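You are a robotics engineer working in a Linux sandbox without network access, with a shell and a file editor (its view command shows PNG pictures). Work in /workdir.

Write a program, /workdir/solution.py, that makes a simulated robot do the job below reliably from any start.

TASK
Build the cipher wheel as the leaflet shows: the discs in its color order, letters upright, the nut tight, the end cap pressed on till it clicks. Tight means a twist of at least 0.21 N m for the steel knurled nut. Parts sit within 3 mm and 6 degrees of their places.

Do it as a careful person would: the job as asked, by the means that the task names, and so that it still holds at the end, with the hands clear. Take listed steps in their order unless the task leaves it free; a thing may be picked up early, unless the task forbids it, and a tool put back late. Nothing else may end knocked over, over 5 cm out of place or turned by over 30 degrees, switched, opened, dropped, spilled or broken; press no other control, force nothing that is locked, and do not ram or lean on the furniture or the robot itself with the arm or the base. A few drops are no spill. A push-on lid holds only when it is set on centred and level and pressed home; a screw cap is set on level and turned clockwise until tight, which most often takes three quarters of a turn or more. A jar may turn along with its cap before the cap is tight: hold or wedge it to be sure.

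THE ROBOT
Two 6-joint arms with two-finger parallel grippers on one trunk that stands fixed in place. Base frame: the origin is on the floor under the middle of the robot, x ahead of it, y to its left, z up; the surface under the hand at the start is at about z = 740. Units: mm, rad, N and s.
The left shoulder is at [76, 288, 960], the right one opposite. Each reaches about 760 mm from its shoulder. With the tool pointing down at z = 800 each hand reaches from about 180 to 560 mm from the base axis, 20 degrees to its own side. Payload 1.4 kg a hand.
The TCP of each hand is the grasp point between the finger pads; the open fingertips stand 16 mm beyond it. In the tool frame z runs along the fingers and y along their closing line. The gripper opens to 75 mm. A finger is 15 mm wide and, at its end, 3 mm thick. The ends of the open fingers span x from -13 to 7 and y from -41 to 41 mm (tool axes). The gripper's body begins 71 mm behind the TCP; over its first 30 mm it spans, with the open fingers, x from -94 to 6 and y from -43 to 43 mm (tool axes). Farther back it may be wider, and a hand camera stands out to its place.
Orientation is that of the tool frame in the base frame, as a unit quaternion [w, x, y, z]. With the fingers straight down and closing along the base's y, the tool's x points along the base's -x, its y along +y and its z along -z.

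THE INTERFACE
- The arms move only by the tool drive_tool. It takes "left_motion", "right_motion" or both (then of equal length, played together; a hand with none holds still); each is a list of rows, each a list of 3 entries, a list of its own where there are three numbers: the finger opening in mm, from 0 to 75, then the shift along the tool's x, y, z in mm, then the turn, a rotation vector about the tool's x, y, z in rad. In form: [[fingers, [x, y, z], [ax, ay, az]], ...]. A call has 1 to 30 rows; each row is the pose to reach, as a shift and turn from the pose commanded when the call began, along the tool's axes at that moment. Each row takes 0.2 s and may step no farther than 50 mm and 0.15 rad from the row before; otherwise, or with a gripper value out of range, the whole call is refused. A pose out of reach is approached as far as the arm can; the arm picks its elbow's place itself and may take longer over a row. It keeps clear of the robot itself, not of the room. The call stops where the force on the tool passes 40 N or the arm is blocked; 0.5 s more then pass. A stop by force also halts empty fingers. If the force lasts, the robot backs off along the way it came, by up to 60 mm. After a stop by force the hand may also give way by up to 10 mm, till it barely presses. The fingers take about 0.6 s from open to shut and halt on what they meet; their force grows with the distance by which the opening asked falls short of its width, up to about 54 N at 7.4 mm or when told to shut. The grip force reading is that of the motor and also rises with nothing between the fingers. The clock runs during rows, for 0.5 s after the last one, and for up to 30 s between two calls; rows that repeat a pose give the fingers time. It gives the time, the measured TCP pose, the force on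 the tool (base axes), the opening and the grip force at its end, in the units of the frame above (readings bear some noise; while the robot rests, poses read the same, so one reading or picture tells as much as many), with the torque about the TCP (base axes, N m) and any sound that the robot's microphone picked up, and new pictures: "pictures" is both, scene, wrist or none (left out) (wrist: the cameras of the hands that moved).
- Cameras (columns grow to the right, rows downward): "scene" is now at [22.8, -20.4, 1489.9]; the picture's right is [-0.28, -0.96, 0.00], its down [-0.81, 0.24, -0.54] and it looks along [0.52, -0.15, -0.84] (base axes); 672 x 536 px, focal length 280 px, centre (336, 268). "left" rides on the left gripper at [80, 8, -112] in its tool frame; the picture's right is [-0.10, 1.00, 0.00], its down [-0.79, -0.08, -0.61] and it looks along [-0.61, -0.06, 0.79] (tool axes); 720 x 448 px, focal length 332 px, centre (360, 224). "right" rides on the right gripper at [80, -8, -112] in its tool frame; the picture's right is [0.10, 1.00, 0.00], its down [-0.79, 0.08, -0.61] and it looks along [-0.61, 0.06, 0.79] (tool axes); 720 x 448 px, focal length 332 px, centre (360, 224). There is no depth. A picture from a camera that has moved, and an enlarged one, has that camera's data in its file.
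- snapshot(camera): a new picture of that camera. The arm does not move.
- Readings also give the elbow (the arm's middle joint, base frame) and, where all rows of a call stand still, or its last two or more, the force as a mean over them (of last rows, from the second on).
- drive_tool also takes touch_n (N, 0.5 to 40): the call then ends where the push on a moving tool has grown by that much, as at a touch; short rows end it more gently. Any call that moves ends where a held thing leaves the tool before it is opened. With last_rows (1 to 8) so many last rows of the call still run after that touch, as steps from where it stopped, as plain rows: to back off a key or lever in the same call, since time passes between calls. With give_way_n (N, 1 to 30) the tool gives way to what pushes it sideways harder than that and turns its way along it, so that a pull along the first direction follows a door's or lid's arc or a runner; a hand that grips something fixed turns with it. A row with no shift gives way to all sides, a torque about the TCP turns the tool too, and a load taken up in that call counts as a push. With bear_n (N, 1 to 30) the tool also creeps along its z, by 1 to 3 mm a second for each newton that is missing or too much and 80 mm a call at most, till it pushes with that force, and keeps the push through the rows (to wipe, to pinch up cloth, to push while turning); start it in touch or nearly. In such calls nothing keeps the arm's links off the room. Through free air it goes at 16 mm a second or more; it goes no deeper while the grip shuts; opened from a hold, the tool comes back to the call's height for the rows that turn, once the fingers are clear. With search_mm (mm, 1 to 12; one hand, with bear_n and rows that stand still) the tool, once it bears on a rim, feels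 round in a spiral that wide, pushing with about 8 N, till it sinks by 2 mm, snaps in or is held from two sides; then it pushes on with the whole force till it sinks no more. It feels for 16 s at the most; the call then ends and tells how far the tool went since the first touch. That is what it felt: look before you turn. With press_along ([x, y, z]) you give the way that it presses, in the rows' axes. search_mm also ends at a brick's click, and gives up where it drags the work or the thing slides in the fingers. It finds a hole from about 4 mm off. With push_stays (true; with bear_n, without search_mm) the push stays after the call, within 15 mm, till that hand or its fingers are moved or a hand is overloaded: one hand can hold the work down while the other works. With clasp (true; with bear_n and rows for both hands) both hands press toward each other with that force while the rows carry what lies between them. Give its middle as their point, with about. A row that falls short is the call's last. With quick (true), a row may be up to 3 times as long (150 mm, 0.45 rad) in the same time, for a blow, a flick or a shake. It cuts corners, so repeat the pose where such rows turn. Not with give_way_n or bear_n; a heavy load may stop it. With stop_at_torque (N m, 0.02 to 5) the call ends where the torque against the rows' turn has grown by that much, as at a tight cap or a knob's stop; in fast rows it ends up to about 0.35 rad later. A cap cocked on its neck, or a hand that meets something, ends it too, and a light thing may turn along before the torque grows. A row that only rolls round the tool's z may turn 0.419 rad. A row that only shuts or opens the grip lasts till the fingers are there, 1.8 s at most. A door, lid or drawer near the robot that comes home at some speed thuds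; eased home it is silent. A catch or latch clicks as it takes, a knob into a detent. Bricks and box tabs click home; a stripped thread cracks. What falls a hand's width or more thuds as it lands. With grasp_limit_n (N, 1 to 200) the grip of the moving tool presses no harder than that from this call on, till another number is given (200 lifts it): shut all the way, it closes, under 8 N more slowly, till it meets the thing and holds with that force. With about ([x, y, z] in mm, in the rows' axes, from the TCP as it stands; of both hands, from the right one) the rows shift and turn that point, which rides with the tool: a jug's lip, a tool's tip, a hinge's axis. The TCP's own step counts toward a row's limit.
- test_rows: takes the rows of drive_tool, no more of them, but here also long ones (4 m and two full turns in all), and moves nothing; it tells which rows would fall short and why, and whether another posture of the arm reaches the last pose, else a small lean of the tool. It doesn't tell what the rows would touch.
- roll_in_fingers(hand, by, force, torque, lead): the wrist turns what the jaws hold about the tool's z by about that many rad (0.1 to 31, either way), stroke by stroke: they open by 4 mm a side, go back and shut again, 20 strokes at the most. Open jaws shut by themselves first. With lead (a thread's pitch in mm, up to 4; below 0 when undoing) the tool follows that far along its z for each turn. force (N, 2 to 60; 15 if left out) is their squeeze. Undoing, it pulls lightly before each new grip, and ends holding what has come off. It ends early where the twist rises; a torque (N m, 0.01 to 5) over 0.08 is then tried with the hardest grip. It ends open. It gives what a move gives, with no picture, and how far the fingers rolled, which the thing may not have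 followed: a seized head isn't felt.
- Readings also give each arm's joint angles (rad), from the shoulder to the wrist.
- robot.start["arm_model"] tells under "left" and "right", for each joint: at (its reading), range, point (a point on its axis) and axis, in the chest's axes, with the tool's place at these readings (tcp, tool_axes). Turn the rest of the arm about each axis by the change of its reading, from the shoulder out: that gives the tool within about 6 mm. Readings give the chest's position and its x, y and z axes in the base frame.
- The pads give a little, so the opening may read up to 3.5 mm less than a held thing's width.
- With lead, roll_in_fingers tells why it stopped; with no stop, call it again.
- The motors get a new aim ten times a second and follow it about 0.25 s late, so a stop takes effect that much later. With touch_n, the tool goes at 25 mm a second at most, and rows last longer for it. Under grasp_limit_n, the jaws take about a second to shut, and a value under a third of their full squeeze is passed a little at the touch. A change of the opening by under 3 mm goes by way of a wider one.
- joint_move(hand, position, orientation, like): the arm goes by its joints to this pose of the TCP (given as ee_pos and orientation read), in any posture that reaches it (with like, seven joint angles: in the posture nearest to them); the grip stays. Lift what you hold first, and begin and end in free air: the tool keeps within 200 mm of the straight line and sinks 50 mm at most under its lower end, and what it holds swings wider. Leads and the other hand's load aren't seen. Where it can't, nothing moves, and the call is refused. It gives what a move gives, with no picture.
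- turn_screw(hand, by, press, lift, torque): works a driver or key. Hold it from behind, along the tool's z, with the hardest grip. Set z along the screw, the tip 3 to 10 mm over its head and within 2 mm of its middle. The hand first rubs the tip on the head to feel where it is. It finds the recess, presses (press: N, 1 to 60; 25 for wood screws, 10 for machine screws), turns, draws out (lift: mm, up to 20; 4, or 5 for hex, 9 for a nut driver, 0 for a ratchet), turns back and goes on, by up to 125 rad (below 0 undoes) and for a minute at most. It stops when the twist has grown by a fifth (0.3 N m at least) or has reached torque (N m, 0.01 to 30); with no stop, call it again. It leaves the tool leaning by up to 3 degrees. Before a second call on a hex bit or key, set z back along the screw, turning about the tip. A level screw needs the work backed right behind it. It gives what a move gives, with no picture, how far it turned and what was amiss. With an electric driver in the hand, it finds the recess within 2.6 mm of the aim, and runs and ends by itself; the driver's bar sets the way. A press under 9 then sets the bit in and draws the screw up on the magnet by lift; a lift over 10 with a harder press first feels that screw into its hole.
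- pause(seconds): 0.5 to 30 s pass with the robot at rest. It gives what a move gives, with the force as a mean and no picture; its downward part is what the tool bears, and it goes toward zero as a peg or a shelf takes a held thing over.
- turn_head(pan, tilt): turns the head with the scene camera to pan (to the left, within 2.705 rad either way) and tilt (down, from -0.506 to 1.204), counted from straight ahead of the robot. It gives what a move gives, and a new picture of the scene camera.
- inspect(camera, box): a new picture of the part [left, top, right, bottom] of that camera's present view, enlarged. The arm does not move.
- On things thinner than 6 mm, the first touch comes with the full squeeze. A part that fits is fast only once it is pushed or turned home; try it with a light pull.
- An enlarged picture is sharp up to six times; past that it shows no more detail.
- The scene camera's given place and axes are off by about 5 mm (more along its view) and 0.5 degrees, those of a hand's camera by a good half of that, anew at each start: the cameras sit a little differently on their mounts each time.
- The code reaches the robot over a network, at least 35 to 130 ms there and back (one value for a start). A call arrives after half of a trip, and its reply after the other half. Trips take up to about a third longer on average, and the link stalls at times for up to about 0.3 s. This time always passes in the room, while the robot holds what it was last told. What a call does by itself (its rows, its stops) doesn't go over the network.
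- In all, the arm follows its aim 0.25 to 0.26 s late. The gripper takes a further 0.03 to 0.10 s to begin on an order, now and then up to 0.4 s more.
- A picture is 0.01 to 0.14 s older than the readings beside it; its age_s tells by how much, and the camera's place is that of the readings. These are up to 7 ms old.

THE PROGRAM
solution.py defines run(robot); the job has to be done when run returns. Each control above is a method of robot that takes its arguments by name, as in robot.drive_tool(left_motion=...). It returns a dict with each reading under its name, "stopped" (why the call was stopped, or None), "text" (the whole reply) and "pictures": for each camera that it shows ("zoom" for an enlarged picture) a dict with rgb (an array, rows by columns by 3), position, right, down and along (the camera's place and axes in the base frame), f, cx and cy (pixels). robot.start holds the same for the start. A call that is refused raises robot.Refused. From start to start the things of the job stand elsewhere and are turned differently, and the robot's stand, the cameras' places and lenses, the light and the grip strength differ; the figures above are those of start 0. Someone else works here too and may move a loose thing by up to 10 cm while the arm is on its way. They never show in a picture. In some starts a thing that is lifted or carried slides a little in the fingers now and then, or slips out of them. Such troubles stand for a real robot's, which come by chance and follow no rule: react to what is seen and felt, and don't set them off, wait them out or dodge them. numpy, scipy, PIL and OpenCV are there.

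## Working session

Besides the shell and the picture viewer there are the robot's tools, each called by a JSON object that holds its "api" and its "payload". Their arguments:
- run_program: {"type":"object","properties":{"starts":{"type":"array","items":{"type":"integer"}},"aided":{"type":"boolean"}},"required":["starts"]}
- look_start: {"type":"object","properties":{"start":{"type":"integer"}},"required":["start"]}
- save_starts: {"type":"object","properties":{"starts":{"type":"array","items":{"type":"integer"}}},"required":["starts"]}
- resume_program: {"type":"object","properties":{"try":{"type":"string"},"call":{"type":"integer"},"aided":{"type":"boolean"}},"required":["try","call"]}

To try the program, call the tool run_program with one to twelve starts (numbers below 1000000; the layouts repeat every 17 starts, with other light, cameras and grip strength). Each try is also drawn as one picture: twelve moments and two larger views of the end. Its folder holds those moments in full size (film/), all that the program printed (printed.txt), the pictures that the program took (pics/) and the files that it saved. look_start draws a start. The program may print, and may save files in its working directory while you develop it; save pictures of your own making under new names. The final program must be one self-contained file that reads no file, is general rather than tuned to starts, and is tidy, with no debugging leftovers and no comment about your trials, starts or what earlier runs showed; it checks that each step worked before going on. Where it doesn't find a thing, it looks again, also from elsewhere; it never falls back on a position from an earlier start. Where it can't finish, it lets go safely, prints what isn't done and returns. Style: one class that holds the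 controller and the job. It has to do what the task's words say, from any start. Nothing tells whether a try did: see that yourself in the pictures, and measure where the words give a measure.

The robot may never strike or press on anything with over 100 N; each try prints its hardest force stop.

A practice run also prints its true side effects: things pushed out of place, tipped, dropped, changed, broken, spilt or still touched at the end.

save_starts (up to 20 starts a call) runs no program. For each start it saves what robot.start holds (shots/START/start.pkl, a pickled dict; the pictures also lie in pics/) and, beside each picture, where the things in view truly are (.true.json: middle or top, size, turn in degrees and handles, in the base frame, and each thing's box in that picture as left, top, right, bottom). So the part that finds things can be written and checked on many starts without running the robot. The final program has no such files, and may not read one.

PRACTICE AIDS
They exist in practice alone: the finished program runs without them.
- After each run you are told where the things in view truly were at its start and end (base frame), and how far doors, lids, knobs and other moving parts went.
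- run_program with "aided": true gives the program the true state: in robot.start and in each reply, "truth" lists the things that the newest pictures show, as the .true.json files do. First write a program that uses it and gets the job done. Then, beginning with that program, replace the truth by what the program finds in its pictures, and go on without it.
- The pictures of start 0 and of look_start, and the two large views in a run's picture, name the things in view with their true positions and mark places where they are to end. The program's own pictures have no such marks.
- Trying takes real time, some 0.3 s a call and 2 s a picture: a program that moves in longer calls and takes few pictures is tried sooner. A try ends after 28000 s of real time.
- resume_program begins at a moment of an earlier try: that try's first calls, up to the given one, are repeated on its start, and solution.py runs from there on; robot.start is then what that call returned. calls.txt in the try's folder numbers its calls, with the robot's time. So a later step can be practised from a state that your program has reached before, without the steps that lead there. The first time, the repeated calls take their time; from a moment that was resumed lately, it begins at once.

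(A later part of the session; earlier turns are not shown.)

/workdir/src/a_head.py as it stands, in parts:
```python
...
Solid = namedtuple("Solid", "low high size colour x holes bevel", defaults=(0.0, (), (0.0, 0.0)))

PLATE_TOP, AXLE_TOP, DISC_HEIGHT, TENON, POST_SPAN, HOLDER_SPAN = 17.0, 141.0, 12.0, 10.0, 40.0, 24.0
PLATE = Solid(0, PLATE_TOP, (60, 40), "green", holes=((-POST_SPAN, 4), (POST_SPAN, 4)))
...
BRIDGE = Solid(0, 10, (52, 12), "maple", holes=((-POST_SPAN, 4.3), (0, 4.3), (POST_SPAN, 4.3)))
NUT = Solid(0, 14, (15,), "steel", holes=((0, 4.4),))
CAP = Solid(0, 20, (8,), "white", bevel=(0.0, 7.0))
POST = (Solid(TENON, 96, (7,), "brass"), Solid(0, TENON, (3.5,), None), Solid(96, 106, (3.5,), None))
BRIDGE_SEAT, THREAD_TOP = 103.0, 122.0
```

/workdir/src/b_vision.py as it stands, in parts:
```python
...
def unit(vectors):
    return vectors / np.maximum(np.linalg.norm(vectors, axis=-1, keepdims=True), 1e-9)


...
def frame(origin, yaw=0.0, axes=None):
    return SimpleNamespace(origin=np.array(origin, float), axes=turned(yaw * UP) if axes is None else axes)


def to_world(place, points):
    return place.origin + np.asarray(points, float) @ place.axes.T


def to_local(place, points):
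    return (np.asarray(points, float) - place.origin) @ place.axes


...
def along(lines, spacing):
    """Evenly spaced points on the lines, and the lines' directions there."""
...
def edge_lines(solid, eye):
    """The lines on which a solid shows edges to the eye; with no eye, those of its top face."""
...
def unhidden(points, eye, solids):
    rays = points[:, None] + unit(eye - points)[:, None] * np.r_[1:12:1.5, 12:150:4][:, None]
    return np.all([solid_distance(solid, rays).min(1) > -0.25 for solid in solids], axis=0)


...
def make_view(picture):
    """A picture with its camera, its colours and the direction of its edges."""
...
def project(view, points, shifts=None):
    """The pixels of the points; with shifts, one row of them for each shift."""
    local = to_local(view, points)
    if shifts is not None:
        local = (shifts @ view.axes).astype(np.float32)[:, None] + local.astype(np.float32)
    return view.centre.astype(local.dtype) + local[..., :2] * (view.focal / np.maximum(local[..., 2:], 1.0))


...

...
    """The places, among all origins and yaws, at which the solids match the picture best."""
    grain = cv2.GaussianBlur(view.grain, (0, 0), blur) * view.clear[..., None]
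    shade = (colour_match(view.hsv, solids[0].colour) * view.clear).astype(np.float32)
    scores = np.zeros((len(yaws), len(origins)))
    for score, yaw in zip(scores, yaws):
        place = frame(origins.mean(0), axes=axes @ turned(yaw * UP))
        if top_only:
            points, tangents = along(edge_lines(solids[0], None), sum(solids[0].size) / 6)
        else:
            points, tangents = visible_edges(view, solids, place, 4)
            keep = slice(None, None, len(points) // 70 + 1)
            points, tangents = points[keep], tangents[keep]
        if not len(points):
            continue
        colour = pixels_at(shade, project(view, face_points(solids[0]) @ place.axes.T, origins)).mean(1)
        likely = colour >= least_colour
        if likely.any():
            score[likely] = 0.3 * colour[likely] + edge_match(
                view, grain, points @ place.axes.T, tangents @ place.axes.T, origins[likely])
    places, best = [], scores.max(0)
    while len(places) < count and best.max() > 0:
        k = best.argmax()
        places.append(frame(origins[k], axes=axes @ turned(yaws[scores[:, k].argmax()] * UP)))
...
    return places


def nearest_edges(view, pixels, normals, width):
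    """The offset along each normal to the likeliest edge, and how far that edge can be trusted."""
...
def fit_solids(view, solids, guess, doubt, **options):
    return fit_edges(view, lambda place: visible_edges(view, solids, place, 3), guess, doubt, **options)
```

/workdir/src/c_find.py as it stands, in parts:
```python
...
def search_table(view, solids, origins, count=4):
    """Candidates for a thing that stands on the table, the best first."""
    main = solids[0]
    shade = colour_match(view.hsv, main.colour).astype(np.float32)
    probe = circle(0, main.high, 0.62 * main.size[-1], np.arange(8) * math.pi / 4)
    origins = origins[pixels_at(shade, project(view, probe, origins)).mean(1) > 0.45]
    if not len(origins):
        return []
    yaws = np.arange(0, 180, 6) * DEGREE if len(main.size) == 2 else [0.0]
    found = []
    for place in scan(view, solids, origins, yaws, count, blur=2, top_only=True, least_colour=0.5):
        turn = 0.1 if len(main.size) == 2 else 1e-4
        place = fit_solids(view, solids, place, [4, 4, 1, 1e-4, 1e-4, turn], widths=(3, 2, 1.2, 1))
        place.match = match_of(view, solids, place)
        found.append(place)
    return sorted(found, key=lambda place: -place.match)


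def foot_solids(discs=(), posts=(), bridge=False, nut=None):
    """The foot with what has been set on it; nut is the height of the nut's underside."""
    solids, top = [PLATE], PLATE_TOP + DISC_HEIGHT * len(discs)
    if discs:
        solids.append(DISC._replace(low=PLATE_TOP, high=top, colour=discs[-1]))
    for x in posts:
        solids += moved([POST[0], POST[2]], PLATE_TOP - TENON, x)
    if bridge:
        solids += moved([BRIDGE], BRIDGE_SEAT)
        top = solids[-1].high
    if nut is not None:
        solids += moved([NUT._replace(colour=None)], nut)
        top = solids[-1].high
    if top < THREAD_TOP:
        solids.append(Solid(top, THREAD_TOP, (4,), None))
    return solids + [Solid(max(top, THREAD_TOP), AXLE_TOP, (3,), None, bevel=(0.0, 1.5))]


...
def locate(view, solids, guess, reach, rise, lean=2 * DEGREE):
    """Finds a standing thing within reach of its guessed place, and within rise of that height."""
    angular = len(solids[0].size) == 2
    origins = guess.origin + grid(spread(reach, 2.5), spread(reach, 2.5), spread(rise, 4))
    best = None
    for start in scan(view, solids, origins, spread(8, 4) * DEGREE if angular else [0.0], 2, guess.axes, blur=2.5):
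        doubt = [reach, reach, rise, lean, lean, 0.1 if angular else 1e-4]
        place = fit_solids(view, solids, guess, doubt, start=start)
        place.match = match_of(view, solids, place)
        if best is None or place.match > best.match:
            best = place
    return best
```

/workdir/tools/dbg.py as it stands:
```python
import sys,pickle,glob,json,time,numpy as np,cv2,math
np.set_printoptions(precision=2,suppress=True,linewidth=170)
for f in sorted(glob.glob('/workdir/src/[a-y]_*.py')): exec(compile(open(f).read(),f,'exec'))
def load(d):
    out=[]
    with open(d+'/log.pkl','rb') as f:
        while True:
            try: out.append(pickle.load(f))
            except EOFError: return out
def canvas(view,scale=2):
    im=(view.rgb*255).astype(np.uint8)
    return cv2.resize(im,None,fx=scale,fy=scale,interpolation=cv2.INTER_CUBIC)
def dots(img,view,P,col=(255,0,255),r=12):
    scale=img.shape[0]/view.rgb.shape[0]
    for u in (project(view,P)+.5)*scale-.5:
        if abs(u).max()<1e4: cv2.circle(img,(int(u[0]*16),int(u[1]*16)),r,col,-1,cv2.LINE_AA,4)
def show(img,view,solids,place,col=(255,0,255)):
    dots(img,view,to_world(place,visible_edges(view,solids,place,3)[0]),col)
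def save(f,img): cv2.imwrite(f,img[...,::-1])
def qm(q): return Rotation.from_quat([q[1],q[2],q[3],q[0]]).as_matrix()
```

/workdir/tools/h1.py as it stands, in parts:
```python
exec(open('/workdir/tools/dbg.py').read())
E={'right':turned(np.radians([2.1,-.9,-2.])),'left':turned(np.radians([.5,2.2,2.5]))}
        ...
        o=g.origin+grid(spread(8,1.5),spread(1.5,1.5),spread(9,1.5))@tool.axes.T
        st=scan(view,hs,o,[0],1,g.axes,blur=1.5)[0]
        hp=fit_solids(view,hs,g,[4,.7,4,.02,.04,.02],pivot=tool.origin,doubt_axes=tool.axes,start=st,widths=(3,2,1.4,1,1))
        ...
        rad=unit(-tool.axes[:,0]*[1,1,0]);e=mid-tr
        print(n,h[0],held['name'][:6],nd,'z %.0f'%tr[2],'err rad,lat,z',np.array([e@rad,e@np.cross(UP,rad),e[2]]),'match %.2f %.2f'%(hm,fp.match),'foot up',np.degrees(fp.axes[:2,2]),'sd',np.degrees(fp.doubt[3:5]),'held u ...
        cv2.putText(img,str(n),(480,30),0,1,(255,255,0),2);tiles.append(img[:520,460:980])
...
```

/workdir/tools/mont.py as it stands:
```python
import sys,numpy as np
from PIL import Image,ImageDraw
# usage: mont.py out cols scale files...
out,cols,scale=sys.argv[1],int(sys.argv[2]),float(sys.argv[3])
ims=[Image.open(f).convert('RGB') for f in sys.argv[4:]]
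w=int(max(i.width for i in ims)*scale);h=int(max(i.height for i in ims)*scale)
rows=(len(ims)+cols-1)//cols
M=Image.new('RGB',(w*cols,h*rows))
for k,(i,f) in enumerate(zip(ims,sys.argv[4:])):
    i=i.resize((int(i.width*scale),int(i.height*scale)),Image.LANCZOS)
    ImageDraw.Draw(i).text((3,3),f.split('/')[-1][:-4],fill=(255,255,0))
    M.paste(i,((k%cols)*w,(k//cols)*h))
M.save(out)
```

View /workdir/view/a.png

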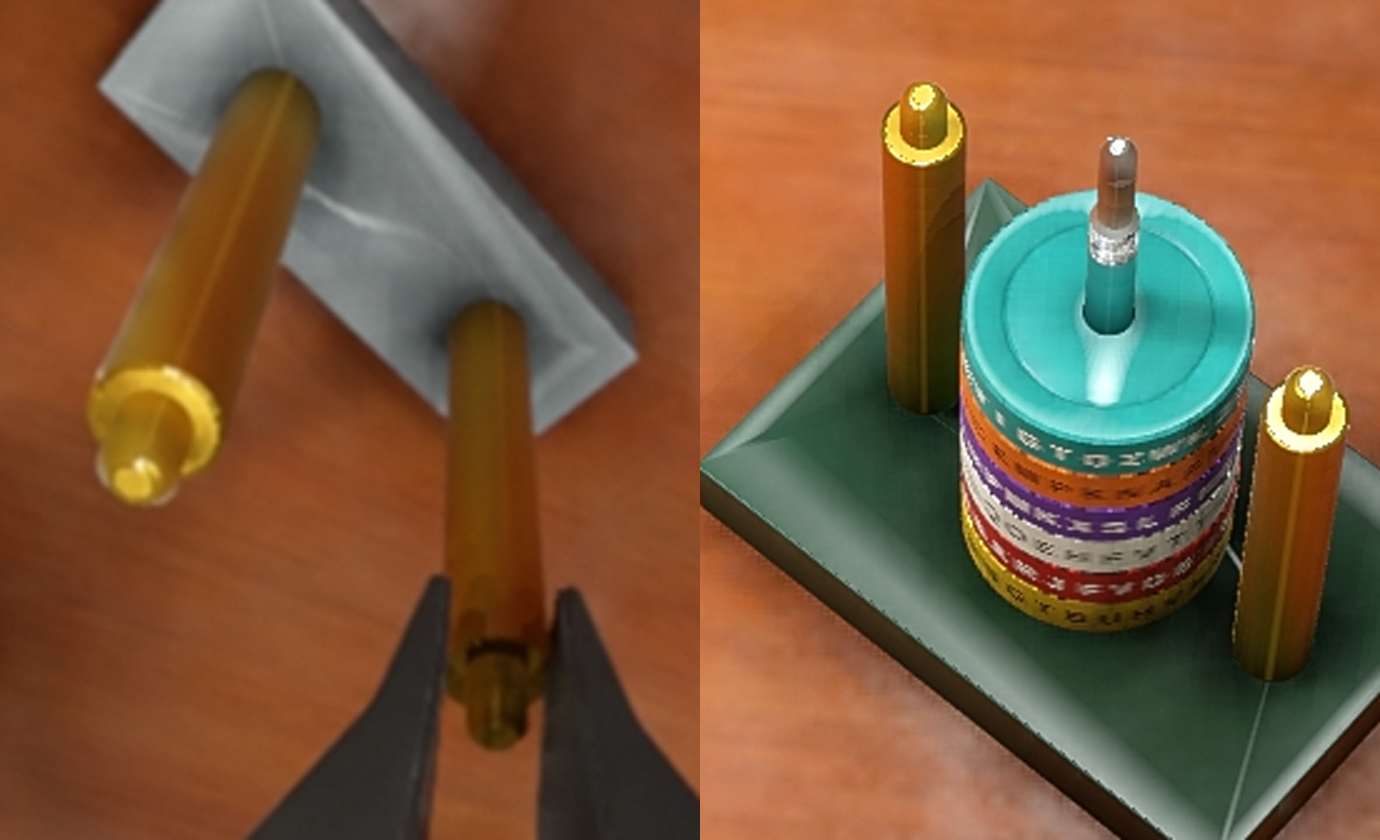

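```bash
cd /workdir && cat > tools/d1.py <<'E'
exec(open('/workdir/tools/dbg.py').read())
def pic(run,n,k):
    j=json.load(open(f'runs/{run}/pics/{n:03d}_{k}.json'));j['rgb']=cv2.imread(f'runs/{run}/pics/{n:03d}_{k}.png')[...,::-1].copy();return make_view(j)
def score(view,sol,pl,sel):
    eye=to_local(pl,view.origin);P,T=along([l for k in sel for l in edge_lines(sol[k],eye)],.5);k=unhidden(P,eye,sol);P,T=P[k],T[k]
    W=to_world(pl,P);px=project(view,W);n=unit(project(view,W+.1*T@pl.axes.T)-px)[:,::-1]*[1,-1]
    o,t=nearest_edges(view,px,n,1.5);return np.mean(t*np.exp(-o*o/2/.8**2))
def model(v):
    s=[PLATE._replace(high=v['plate'],holes=((-40,v['ph']),(40,v['ph']))),DISC._replace(low=v['plate'],high=v['plate']+72,colour='teal')]
    for x in(-40,40): s+=[Solid(v['plate'],v['sh'],(v['pr'],),None,x,(),(0,v['pb'])),Solid(v['sh'],v['top'],(v['tr'],),None,x,(),(0,v['tb']))]
    return s+[Solid(v['plate']+72,v['th'],(v['ar'],),None),Solid(v['th'],v['at'],(v['atr'],),None,0,(),(0,v['ab']))]
v=dict(plate=17,ph=4,sh=103,pr=7,pb=.3,top=113,tr=3.6,tb=1.5,th=122,ar=4,at=141,atr=3.1,ab=1.5)
views=[pic('010_start5',187,'zoom'),pic('011_start5',189,'zoom')][:1]
F=frame([388,23.4,740],-125*DEGREE)
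pls=[locate(w,model(v),F,20,0.1,.3*DEGREE) for w in views]
for it in range(3):
    for k,sel in dict(plate=[0],sh=[2,4],pr=[2,4],top=[3,5],tr=[3,5],tb=[3,5],th=[6,7],ar=[6],at=[7],atr=[7],ab=[7]).items():
        c=[max(0,v[k]+d) for d in np.arange(-1,1.01,.1)*(2 if k in('sh','top','th','at') else .6)]
        v[k]=float(c[np.argmax([sum(score(w,model({**v,k:x}),p,sel) for w,p in zip(views,pls)) for x in c])])
    pls=[fit_solids(w,model(v),p,[2,2,2,.003,.003,.02],widths=(1.5,1,1)) for w,p in zip(views,pls)]
    print({k:round(x,2) for k,x in v.items()},pls[0].quality)
img=canvas(views[0],4);show(img,views[0],model(v),pls[0]);save('view/a.png',img[440:1300,1050:1880])
E
python tools/d1.py; P=runs/004_start3/pics; python tools/mont.py view/b.png 3 .7 $P/005_zoom.png $P/011_zoom.png $P/017_zoom.png $P/022_zoom.png $P/023_zoom.png $P/032_zoom.png
```

```text
{'plate': 17.0, 'ph': 4, 'sh': 103.6, 'pr': 7.06, 'pb': 0.3, 'top': 113.0, 'tr': 3.9, 'tb': 2.1, 'th': 120.8, 'ar': 4.0, 'at': 139.6, 'atr': 2.92, 'ab': 1.5} 0.8151582479476929
{'plate': 16.82, 'ph': 4, 'sh': 103.6, 'pr': 7.0, 'pb': 0.3, 'top': 112.2, 'tr': 3.96, 'tb': 2.1, 'th': 120.0, 'ar': 4.0, 'at': 139.6, 'atr': 2.86, 'ab': 1.44} 0.8244591355323792
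{'plate': 16.52, 'ph': 4, 'sh': 103.6, 'pr': 7.0, 'pb': 0.3, 'top': 111.2, 'tr': 4.02, 'tb': 2.34, 'th': 120.2, 'ar': 4.0, 'at': 139.6, 'atr': 2.86, 'ab': 1.44} 0.8185806274414062
```

View /workdir/view/a.png

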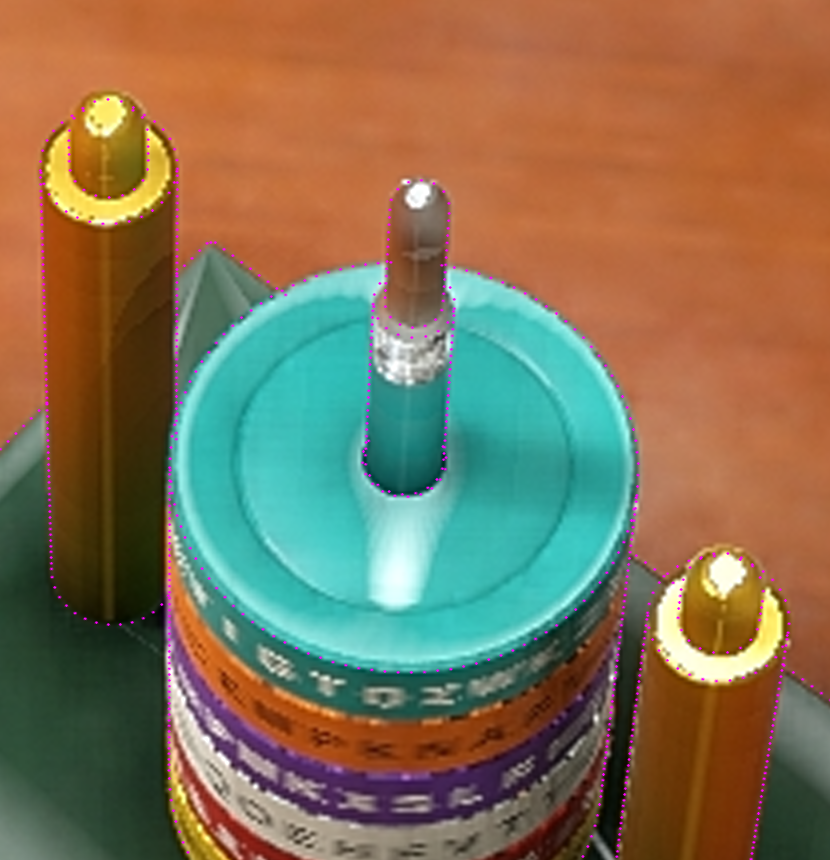

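View /workdir/view/b.png

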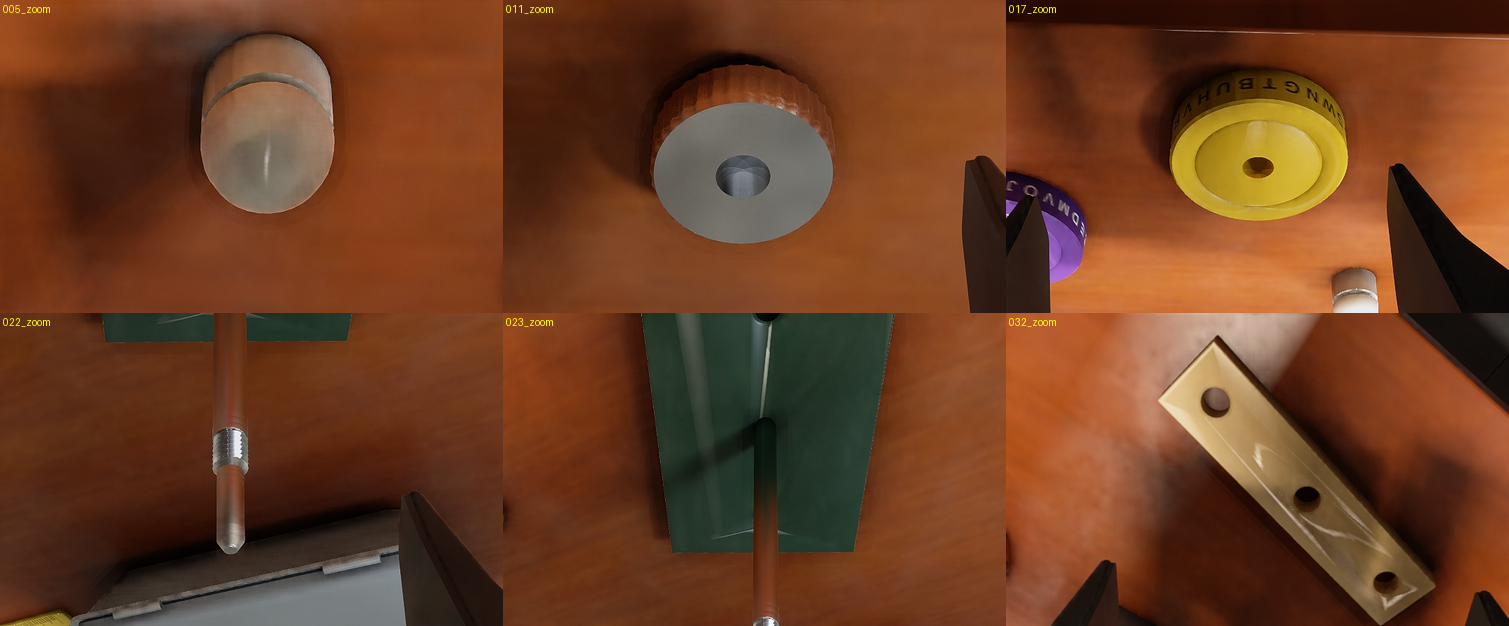

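```bash
cd /workdir && python - <<'E'
s=open('src/a_head.py').read()
s=s.replace("= 17.0, 141.0, 12.0, 10.0, 40.0, 24.0","= 16.6, 140.5, 12.0, 9.6, 40.0, 24.0")
s=s.replace("NUT = Solid(0, 14, (15,)","NUT = Solid(0, 14, (14.4,)")
s=s.replace('POST = (Solid(TENON, 96, (7,), "brass"), Solid(0, TENON, (3.5,), None), Solid(96, 106, (3.5,), None))',
 'POST = (Solid(TENON, 96.4, (7,), "brass"), Solid(0, TENON, (3.9,), None, bevel=(3.0, 0.0)),\n        Solid(96.4, 106, (3.9,), None, bevel=(0.0, 3.0)))')
s=s.replace("BRIDGE_SEAT, THREAD_TOP = 103.0, 122.0","BRIDGE_SEAT, THREAD_TOP = 103.4, 120.5")
open('src/a_head.py','w').write(s)
s=open('src/b_vision.py').read()
s=s.replace("def scan(view, solids, origins, yaws, count=1, axes=np.eye(3), blur=1.5, top_only=False, least_colour=0.0):","def scan(view, solids, origins, yaws, count, apart, axes=np.eye(3), blur=2.0, top_only=False, least_colour=0.0):")
s=s.replace("best[np.linalg.norm((origins - origins[k])[:, :2], axis=1) < max(solids[0].size[-1], 12)] = 0","best[np.linalg.norm(origins - origins[k], axis=1) < apart] = 0")
s=s.replace("len(points) // 70 + 1","len(points) // 160 + 1")
open('src/b_vision.py','w').write(s)
s=open('src/c_find.py').read()
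s=s.replace("count, blur=2, top_only","count, max(main.size[-1], 12), top_only")
s=s.replace("else [0.0], 2, guess.axes, blur=2.5):","else [0.0], 4, 5, guess.axes):")
s=s.replace("place = fit_solids(view, solids, guess, doubt, start=start)","place = fit_solids(view, solids, guess, doubt, start=start, widths=(3, 2, 1.4, 1, 1))")
s=s.replace("Solid(max(top, THREAD_TOP), AXLE_TOP, (3,), None, bevel=(0.0, 1.5))","Solid(max(top, THREAD_TOP), AXLE_TOP, (2.9,), None, bevel=(0.0, 2.6))")
open('src/c_find.py','w').write(s)
s=open('tools/h1.py').read()
s=s.replace("st=scan(view,hs,o,[0],1,g.axes,blur=1.5)[0]","st=scan(view,hs,o,[0],1,5,g.axes,blur=1.5)[0]")
s=s.replace("'match %.2f %.2f'%(hm,fp.match),'foot up',np.degrees(fp.axes[:2,2]),'sd',np.degrees(fp.doubt[3:5]),","'match %.2f %.2f q %.2f %.2f'%(hm,fp.match,hp.quality,fp.quality),'foot up',np.degrees(fp.axes[:2,2]),")
open('tools/h1.py','w').write(s)
E
python tools/h1.py runs/010_start5 runs/011_start5 runs/012_start5| cut -c1-170 | tail -n +3
```

```text
8 r brass  6 z 105 err rad,lat,z [ 0.33 -0.25 -0.8 ] match 0.48 0.49 q 0.50 0.73 foot up [ 0.11 -0.43] held up [-0.76  1.5 ] 2 in hand [ 10.82  -1.95 104.03] 1.1s
11 r brass  6 z 24 err rad,lat,z [-0.13 -0.45  0.33] match 0.46 0.57 q 0.52 0.78 foot up [ 0.01 -0.51] held up [-0.86  1.24] 2 in hand [ 11.49  -1.73 103.79] 1.1s
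13 r brass  6 z 18 err rad,lat,z [-1.93 -1.2   3.05] match 0.46 0.56 q 0.47 0.77 foot up [-0.41 -0.55] held up [-1.15  1.47] 2 in hand [ 11.97  -1.99 101.18] 1.2s
15 r brass  6 z 20 err rad,lat,z [-1.92 -0.54  2.13] match 0.46 0.55 q 0.44 0.74 foot up [-0.36 -0.6 ] held up [-1.13  1.61] 2 in hand [ 12.01  -2.52 101.18] 1.3s
16 r brass  6 z 20 err rad,lat,z [-1.39 -0.45  1.57] match 0.47 0.56 q 0.45 0.76 foot up [-0.34 -0.62] held up [-0.96  1.7 ] 2 in hand [ 11.82  -2.32 101.63] 1.2s
18 r brass  6 z 8 err rad,lat,z [0.01 0.05 0.74] match 0.53 0.55 q 0.60 0.76 foot up [-0.39 -0.58] held up [-1.16  1.19] 2 in hand [ 10.04  -2.07 104.15] 1.2s
28 r brass  6 z 108 err rad,lat,z [-1.91 -1.15  2.08] match 0.52 0.55 q 0.52 0.75 foot up [-0.25 -0.57] held up [ 0.53 -0.62] 2 in hand [ 13.33   2.27 100.31] 1.6s
31 r brass  6 z 25 err rad,lat,z [-2.5  -0.91  3.33] match 0.62 0.53 q 0.78 0.79 foot up [-0.26 -0.39] held up [ 0.17 -1.35] 1 in hand [ 12.87   2.88 101.28] 1.7s
33 r brass  6 z 20 err rad,lat,z [-2.31 -0.89  2.65] match 0.63 0.52 q 0.77 0.77 foot up [-0.31 -0.41] held up [ 0.16 -1.41] 1 in hand [ 12.4    2.99 100.7 ] 1.5s
35 r brass  6 z 20 err rad,lat,z [-2.05 -0.63  2.26] match 0.63 0.54 q 0.76 0.79 foot up [-0.36 -0.45] held up [ 0.08 -1.38] 1 in hand [ 12.5    2.43 100.54] 1.4s
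36 r brass  6 z 20 err rad,lat,z [-2.04 -0.67  2.22] match 0.63 0.55 q 0.76 0.79 foot up [-0.33 -0.41] held up [ 0.07 -1.41] 1 in hand [ 12.47   2.44 100.58] 1.5s
38 r brass  6 z 7 err rad,lat,z [-2.35 -0.53  3.33] match 0.56 0.54 q 0.67 0.79 foot up [-0.3  -0.48] held up [-0.6  -1.71] 1 in hand [ 11.6    2.63 100.63] 1.5s
8 l maple  6 z 158 err rad,lat,z [ 0.68  1.09 -1.34] match 0.72 0.59 q 0.79 0.84 foot up [0.38 0.44] held up [-0.85  0.24] 0 in hand [-2.05  1.39 18.88] 1.7s
10 l maple  6 z 149 err rad,lat,z [ 0.48  0.09 -1.43] match 0.71 0.48 q 0.79 0.88 foot up [0.41 0.52] held up [-0.92  0.15] 0 in hand [-1.51  1.64 18.81] 1.8s
13 l maple  6 z 146 err rad,lat,z [ 0.75  0.79 -1.15] match 0.69 0.59 q 0.79 0.88 foot up [0.39 0.47] held up [-0.81  0.05] 0 in hand [-2.06  1.51 18.96] 1.9s
15 l maple  6 z 149 err rad,lat,z [ 0.69  0.83 -1.41] match 0.70 0.48 q 0.80 0.87 foot up [0.48 0.47] held up [-1.03  0.22] 0 in hand [-2.02  1.32 18.87] 2.1s
17 l maple  6 z 119 err rad,lat,z [ 0.09  0.2  -1.06] match 0.61 0.48 q 0.73 0.84 foot up [0.26 0.34] held up [-0.69  0.34] 0 in hand [-1.94  0.84 18.84] 2.2s
18 l maple  6 z 103 err rad,lat,z [ 0.9   0.69 -0.63] match 0.59 0.60 q 0.77 0.86 foot up [0.44 0.5 ] held up [-0.67  0.33] 0 in hand [-2.28  1.24 19.08] 2.2s
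29 l steel  6 z 151 err rad,lat,z [ 0.93 -0.57 -0.34] match 0.48 0.52 q 0.63 0.83 foot up [0.21 0.16] held up [-0.72 -1.34] 3 in hand [-2.84  1.07 19.93] 2.3s
31 l steel  6 z 146 err rad,lat,z [ 1.39 -0.42 -0.27] match 0.47 0.53 q 0.63 0.83 foot up [0.15 0.25] held up [-0.34 -1.66] 3 in hand [-2.35  0.78 20.07] 2.6s
33 l steel  6 z 146 err rad,lat,z [ 0.82 -0.7  -0.39] match 0.49 0.52 q 0.65 0.80 foot up [0.25 0.15] held up [-0.55 -1.4 ] 3 in hand [-2.58  0.7  20.09] 2.4s
35 l steel  6 z 120 err rad,lat,z [ 1.15 -0.08 -0.64] match 0.48 0.57 q 0.59 0.81 foot up [ 0.13 -0.1 ] held up [-0.28 -0.11] 0 in hand [-3.39  0.6  20.51] 2.3s
7 l steel  6 z 113 err rad,lat,z [-0.55  0.41  1.09] match 0.54 0.42 q 0.68 0.74 foot up [ 0.54 -0.95] held up [0.89 1.59] 0 in hand [ 5.19 -0.15 24.21] 2.4s
8 l steel  6 z 113 err rad,lat,z [0.28 1.24 0.65] match 0.53 0.43 q 0.65 0.74 foot up [ 0.64 -0.99] held up [0.53 1.33] 0 in hand [ 4.37 -0.18 24.47] 2.3s
9 l steel  6 z 113 err rad,lat,z [-0.51  0.48  0.69] match 0.54 0.44 q 0.66 0.74 foot up [ 0.6  -0.94] held up [0.59 1.33] 0 in hand [ 4.63 -0.25 24.48] 1.9s
10 l steel  6 z 113 err rad,lat,z [-0.38  0.54  0.7 ] match 0.54 0.45 q 0.65 0.75 foot up [ 0.58 -1.08] held up [0.55 1.35] 0 in hand [ 4.43 -0.14 24.53] 2.0s
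11 l steel  6 z 113 err rad,lat,z [-0.45  0.64  0.81] match 0.53 0.44 q 0.65 0.75 foot up [ 0.6  -0.98] held up [0.57 1.31] 0 in hand [ 4.14 -0.03 24.22] 2.1s
12 l steel  6 z 113 err rad,lat,z [-0.41  0.55  0.54] match 0.56 0.45 q 0.68 0.77 foot up [ 0.59 -0.98] held up [0.45 1.15] 0 in hand [ 4.02 -0.3  24.55] 2.3s
23 l white  6 z 150 err rad,lat,z [-0.91 -0.73 -0.25] match 0.49 0.50 q 0.66 0.76 foot up [ 0.27 -0.44] held up [-1.03  0.96] 1 in hand [-2.73  0.05 25.23] 1.9s
25 l white  6 z 146 err rad,lat,z [-0.16  0.02 -0.45] match 0.50 0.50 q 0.69 0.75 foot up [ 0.25 -0.39] held up [-1.15  0.55] 1 in hand [-2.68  0.69 25.86] 1.6s
27 l white  6 z 145 err rad,lat,z [-0.58  0.03 -0.  ] match 0.49 0.51 q 0.63 0.75 foot up [ 0.2  -0.37] held up [-1.12  0.48] 1 in hand [-2.54  0.7  25.35] 1.4s
28 l white  6 z 145 err rad,lat,z [-0.45  0.07 -0.18] match 0.50 0.51 q 0.69 0.75 foot up [ 0.2  -0.37] held up [-1.07  0.48] 1 in hand [-2.62  0.73 25.54] 1.3s
30 l white  6 z 132 err rad,lat,z [-0.12 -0.71 -0.14] match 0.51 0.51 q 0.64 0.77 foot up [-0.02 -0.34] held up [-0.91  0.54] 0 in hand [-2.61  0.59 25.34] 1.5s
31 l white  6 z 132 err rad,lat,z [-0.01 -0.73 -0.51] match 0.51 0.50 q 0.66 0.77 foot up [ 0.07 -0.4 ] held up [-0.95  0.65] 0 in hand [-3.07  0.57 25.49] 1.5s
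32 l white  6 z 131 err rad,lat,z [ 0.39 -0.34 -0.27] match 0.51 0.51 q 0.65 0.76 foot up [ 0.25 -0.46] held up [-0.95  0.65] 0 in hand [-2.8   0.69 25.7 ] 1.8s
33 l white  6 z 131 err rad,lat,z [ 0.03 -0.2   0.17] match 0.51 0.49 q 0.64 0.76 foot up [ 0.29 -0.53] held up [-0.95  0.79] 0 in hand [-2.25  0.44 25.18] 1.2s
34 l white  6 z 131 err rad,lat,z [ 0.33 -0.13 -0.08] match 0.51 0.50 q 0.68 0.76 foot up [ 0.27 -0.59] held up [-0.88  0.87] 0 in hand [-2.4   0.46 25.32] 1.4s
35 l white  6 z 131 err rad,lat,z [ 0.12 -0.3   0.03] match 0.51 0.49 q 0.69 0.75 foot up [ 0.65 -0.8 ] held up [-1.27  0.98] 0 in hand [-2.66  0.65 25.2 ] 1.2s
```

```bash
cd /workdir && cat dev/e7.py | head -30; grep -v TRUTH runs/012_start5/log.txt | cut -c1-210 | head -24; python - <<'E'
import pickle
st=pickle.load(open('shots/0/start.pkl','rb'))
print({k:type(v).__name__ for k,v in st.items()})
m=st['arm_model']['right']
print([ (j['range']) for j in (m['joints'] if 'joints' in m else [])], m.keys())
print([ (j['range']) for j in st['arm_model']['left']['joints']])
E
```

```text
def touchpick(x,h,name,yaw,tilt,g,lift=1.5):
    P=x.at(name); R=ori(yaw,tilt); d=np.array([P[0],P[1],756])-R[:,2]*9*[1,1,0]
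    tgo(x,h,[d[0],d[1],900],R,g=g); tgo(x,h,d+[0,0,25],pictures='wrist'); 
    rel(x,h,[0,0,-40],step=5,touch_n=4); x.cmd[h]=(np.r_[x.cmd[h][0][:2],x.pose(h)[0][2]],x.cmd[h][1])
    rel(x,h,[0,0,lift+1])
    x.go(h,g=0,hold=3,pictures='wrist')
    tgo(x,h,[d[0],d[1],910]); return R
def down(x,h,dz,**kw):
    r=rel(x,h,[0,0,-dz],**kw); return r

def run(robot):
    x=X(robot)
    L,R='left','right'; h=L
    F=np.array([388,23.4,0]); a=D(-125); x.g[h]=45
    rel(x,h,[-1,2.5,-10])
    for i in range(3):
        r=x.call('roll_in_fingers',h,hand=h,by=14,force=15,torque=.25,lead=1.25)
        x.cmd[h]=x.pose(h)
        x.snap(h); T(x,'steel knurled nut'); T(x,'green iron foot'); T(x,'maple bridge')
        log(r['text'][-400:], {k:v for k,v in r.items() if not k.startswith(('left','right','text','truth','chest'))})
        if r['stopped'] or 'twist' in r['text']: break
    log('== own twist')
    x.go(h,g=0,hold=3)
    R0=x.cmd[h][1]
    for i in range(6):
        x.go(h,R=Rot.from_rotvec([0,0,-.03*(i+1)]).as_matrix()@R0,hold=2,pictures='wrist'); T(x,'steel knurled nut'); T(x,'green iron foot')
    x.go(h,g=45,hold=3)
    rel(x,h,[0,0,45])
    log('===== cap')
    tgo(x,h,[300,200,920],ori(0))
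1 go left t 405.0 p [388.   21.8 875. ] err [ 0.5 -1.   0.1] rot [ 0.   -0.   -0.09] F [1.1, -1.0, -0.2] M [0.0, -0.05, 0.0] gap 44.3 0.1 stop None
2 roll_in_fingers left t 470.3 p [387.6  19.8 875.3] err [ 0.1 -3.   0.4] rot [-3.65  2.65 97.94] F [-0.1, -0.3, -0.5] M [0.01, 0.03, 0.01] gap 44.9 0.1 stop None
    >> ['fingers rolled: 13.998', 'strokes: 6']
02, -0.13, 0.04]
right_moment: [-0.01, 0.01, 0.01]
right_finger_gap: 24.0
right_finger_force: 0.1
right_joint angles: [0.007, -0.223, 0.0, 2.023, 1.337, 1.574, 0.009]
right_elbow: [21.4, -299.0, 1215.2]
chest position: [0.1, 0.1, 960.0]
chest axes: [[1.0, 0.0, 0.0], [0.0, 1.0, 0.0], [0.0, 0.0, 1.0]]
head pan, tilt: [0.099, 1.1]
stops so far: 1, the hardest at 40 N
fingers rolled: 13.998
strokes: 6 {'stopped': None, 't': 470.3, 'head pan, tilt': [0.099, 1.1], 'stops so far': '1, the hardest at 40 N', 'fingers rolled': 13.998, 'strokes': 6, 'pictures': {}}
4 roll_in_fingers left t 526.8 p [388.7  21.3 878.9] err [1.1 1.5 3.6] rot [ 0.05 -0.12 12.53] F [0.2, -1.0, -0.1] M [0.0, 0.0, -0.03] gap 67.1 0.1 stop the twist at the wrist rose to the torque asked for
    >> ['fingers rolled: 6.824', 'strokes: 6', 'stopped: the twist at the wrist rose to the torque asked for']
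ger_gap: 24.0
right_finger_force: 0.0
right_joint angles: [0.007, -0.223, 0.0, 2.023, 1.337, 1.574, 0.009]
right_elbow: [21.4, -299.0, 1215.2]
chest position: [0.1, 0.1, 960.0]
chest axes: [[1.0, 0.0, 0.0], [0.0, 1.0, 0.0], [0.0, 0.0, 1.0]]
head pan, tilt: [0.099, 1.1]
{'stopped': 'NoneType', 'text': 'str', 't': 'float', 'left_ee_pos': 'list', 'left_orientation': 'list', 'left_force': 'list', 'left_moment': 'list', 'left_finger_gap': 'float', 'left_finger_force': 'float', 'left_joint angles': 'list', 'left_elbow': 'list', 'right_ee_pos': 'list', 'right_orientation': 'list', 'right_force': 'list', 'right_moment': 'list', 'right_finger_gap': 'float', 'right_finger_force': 'float', 'right_joint angles': 'list', 'right_elbow': 'list', 'chest position': 'list', 'chest axes': 'list', 'head pan, tilt': 'list', 'pictures': 'dict', 'arm_model': 'dict'}
[] dict_keys(['at', 'range', 'point', 'axis', 'slides', 'tcp', 'tool_axes'])Traceback (most recent call last):
  File "<stdin>", line 6, in <module>
KeyError: 'joints'
```

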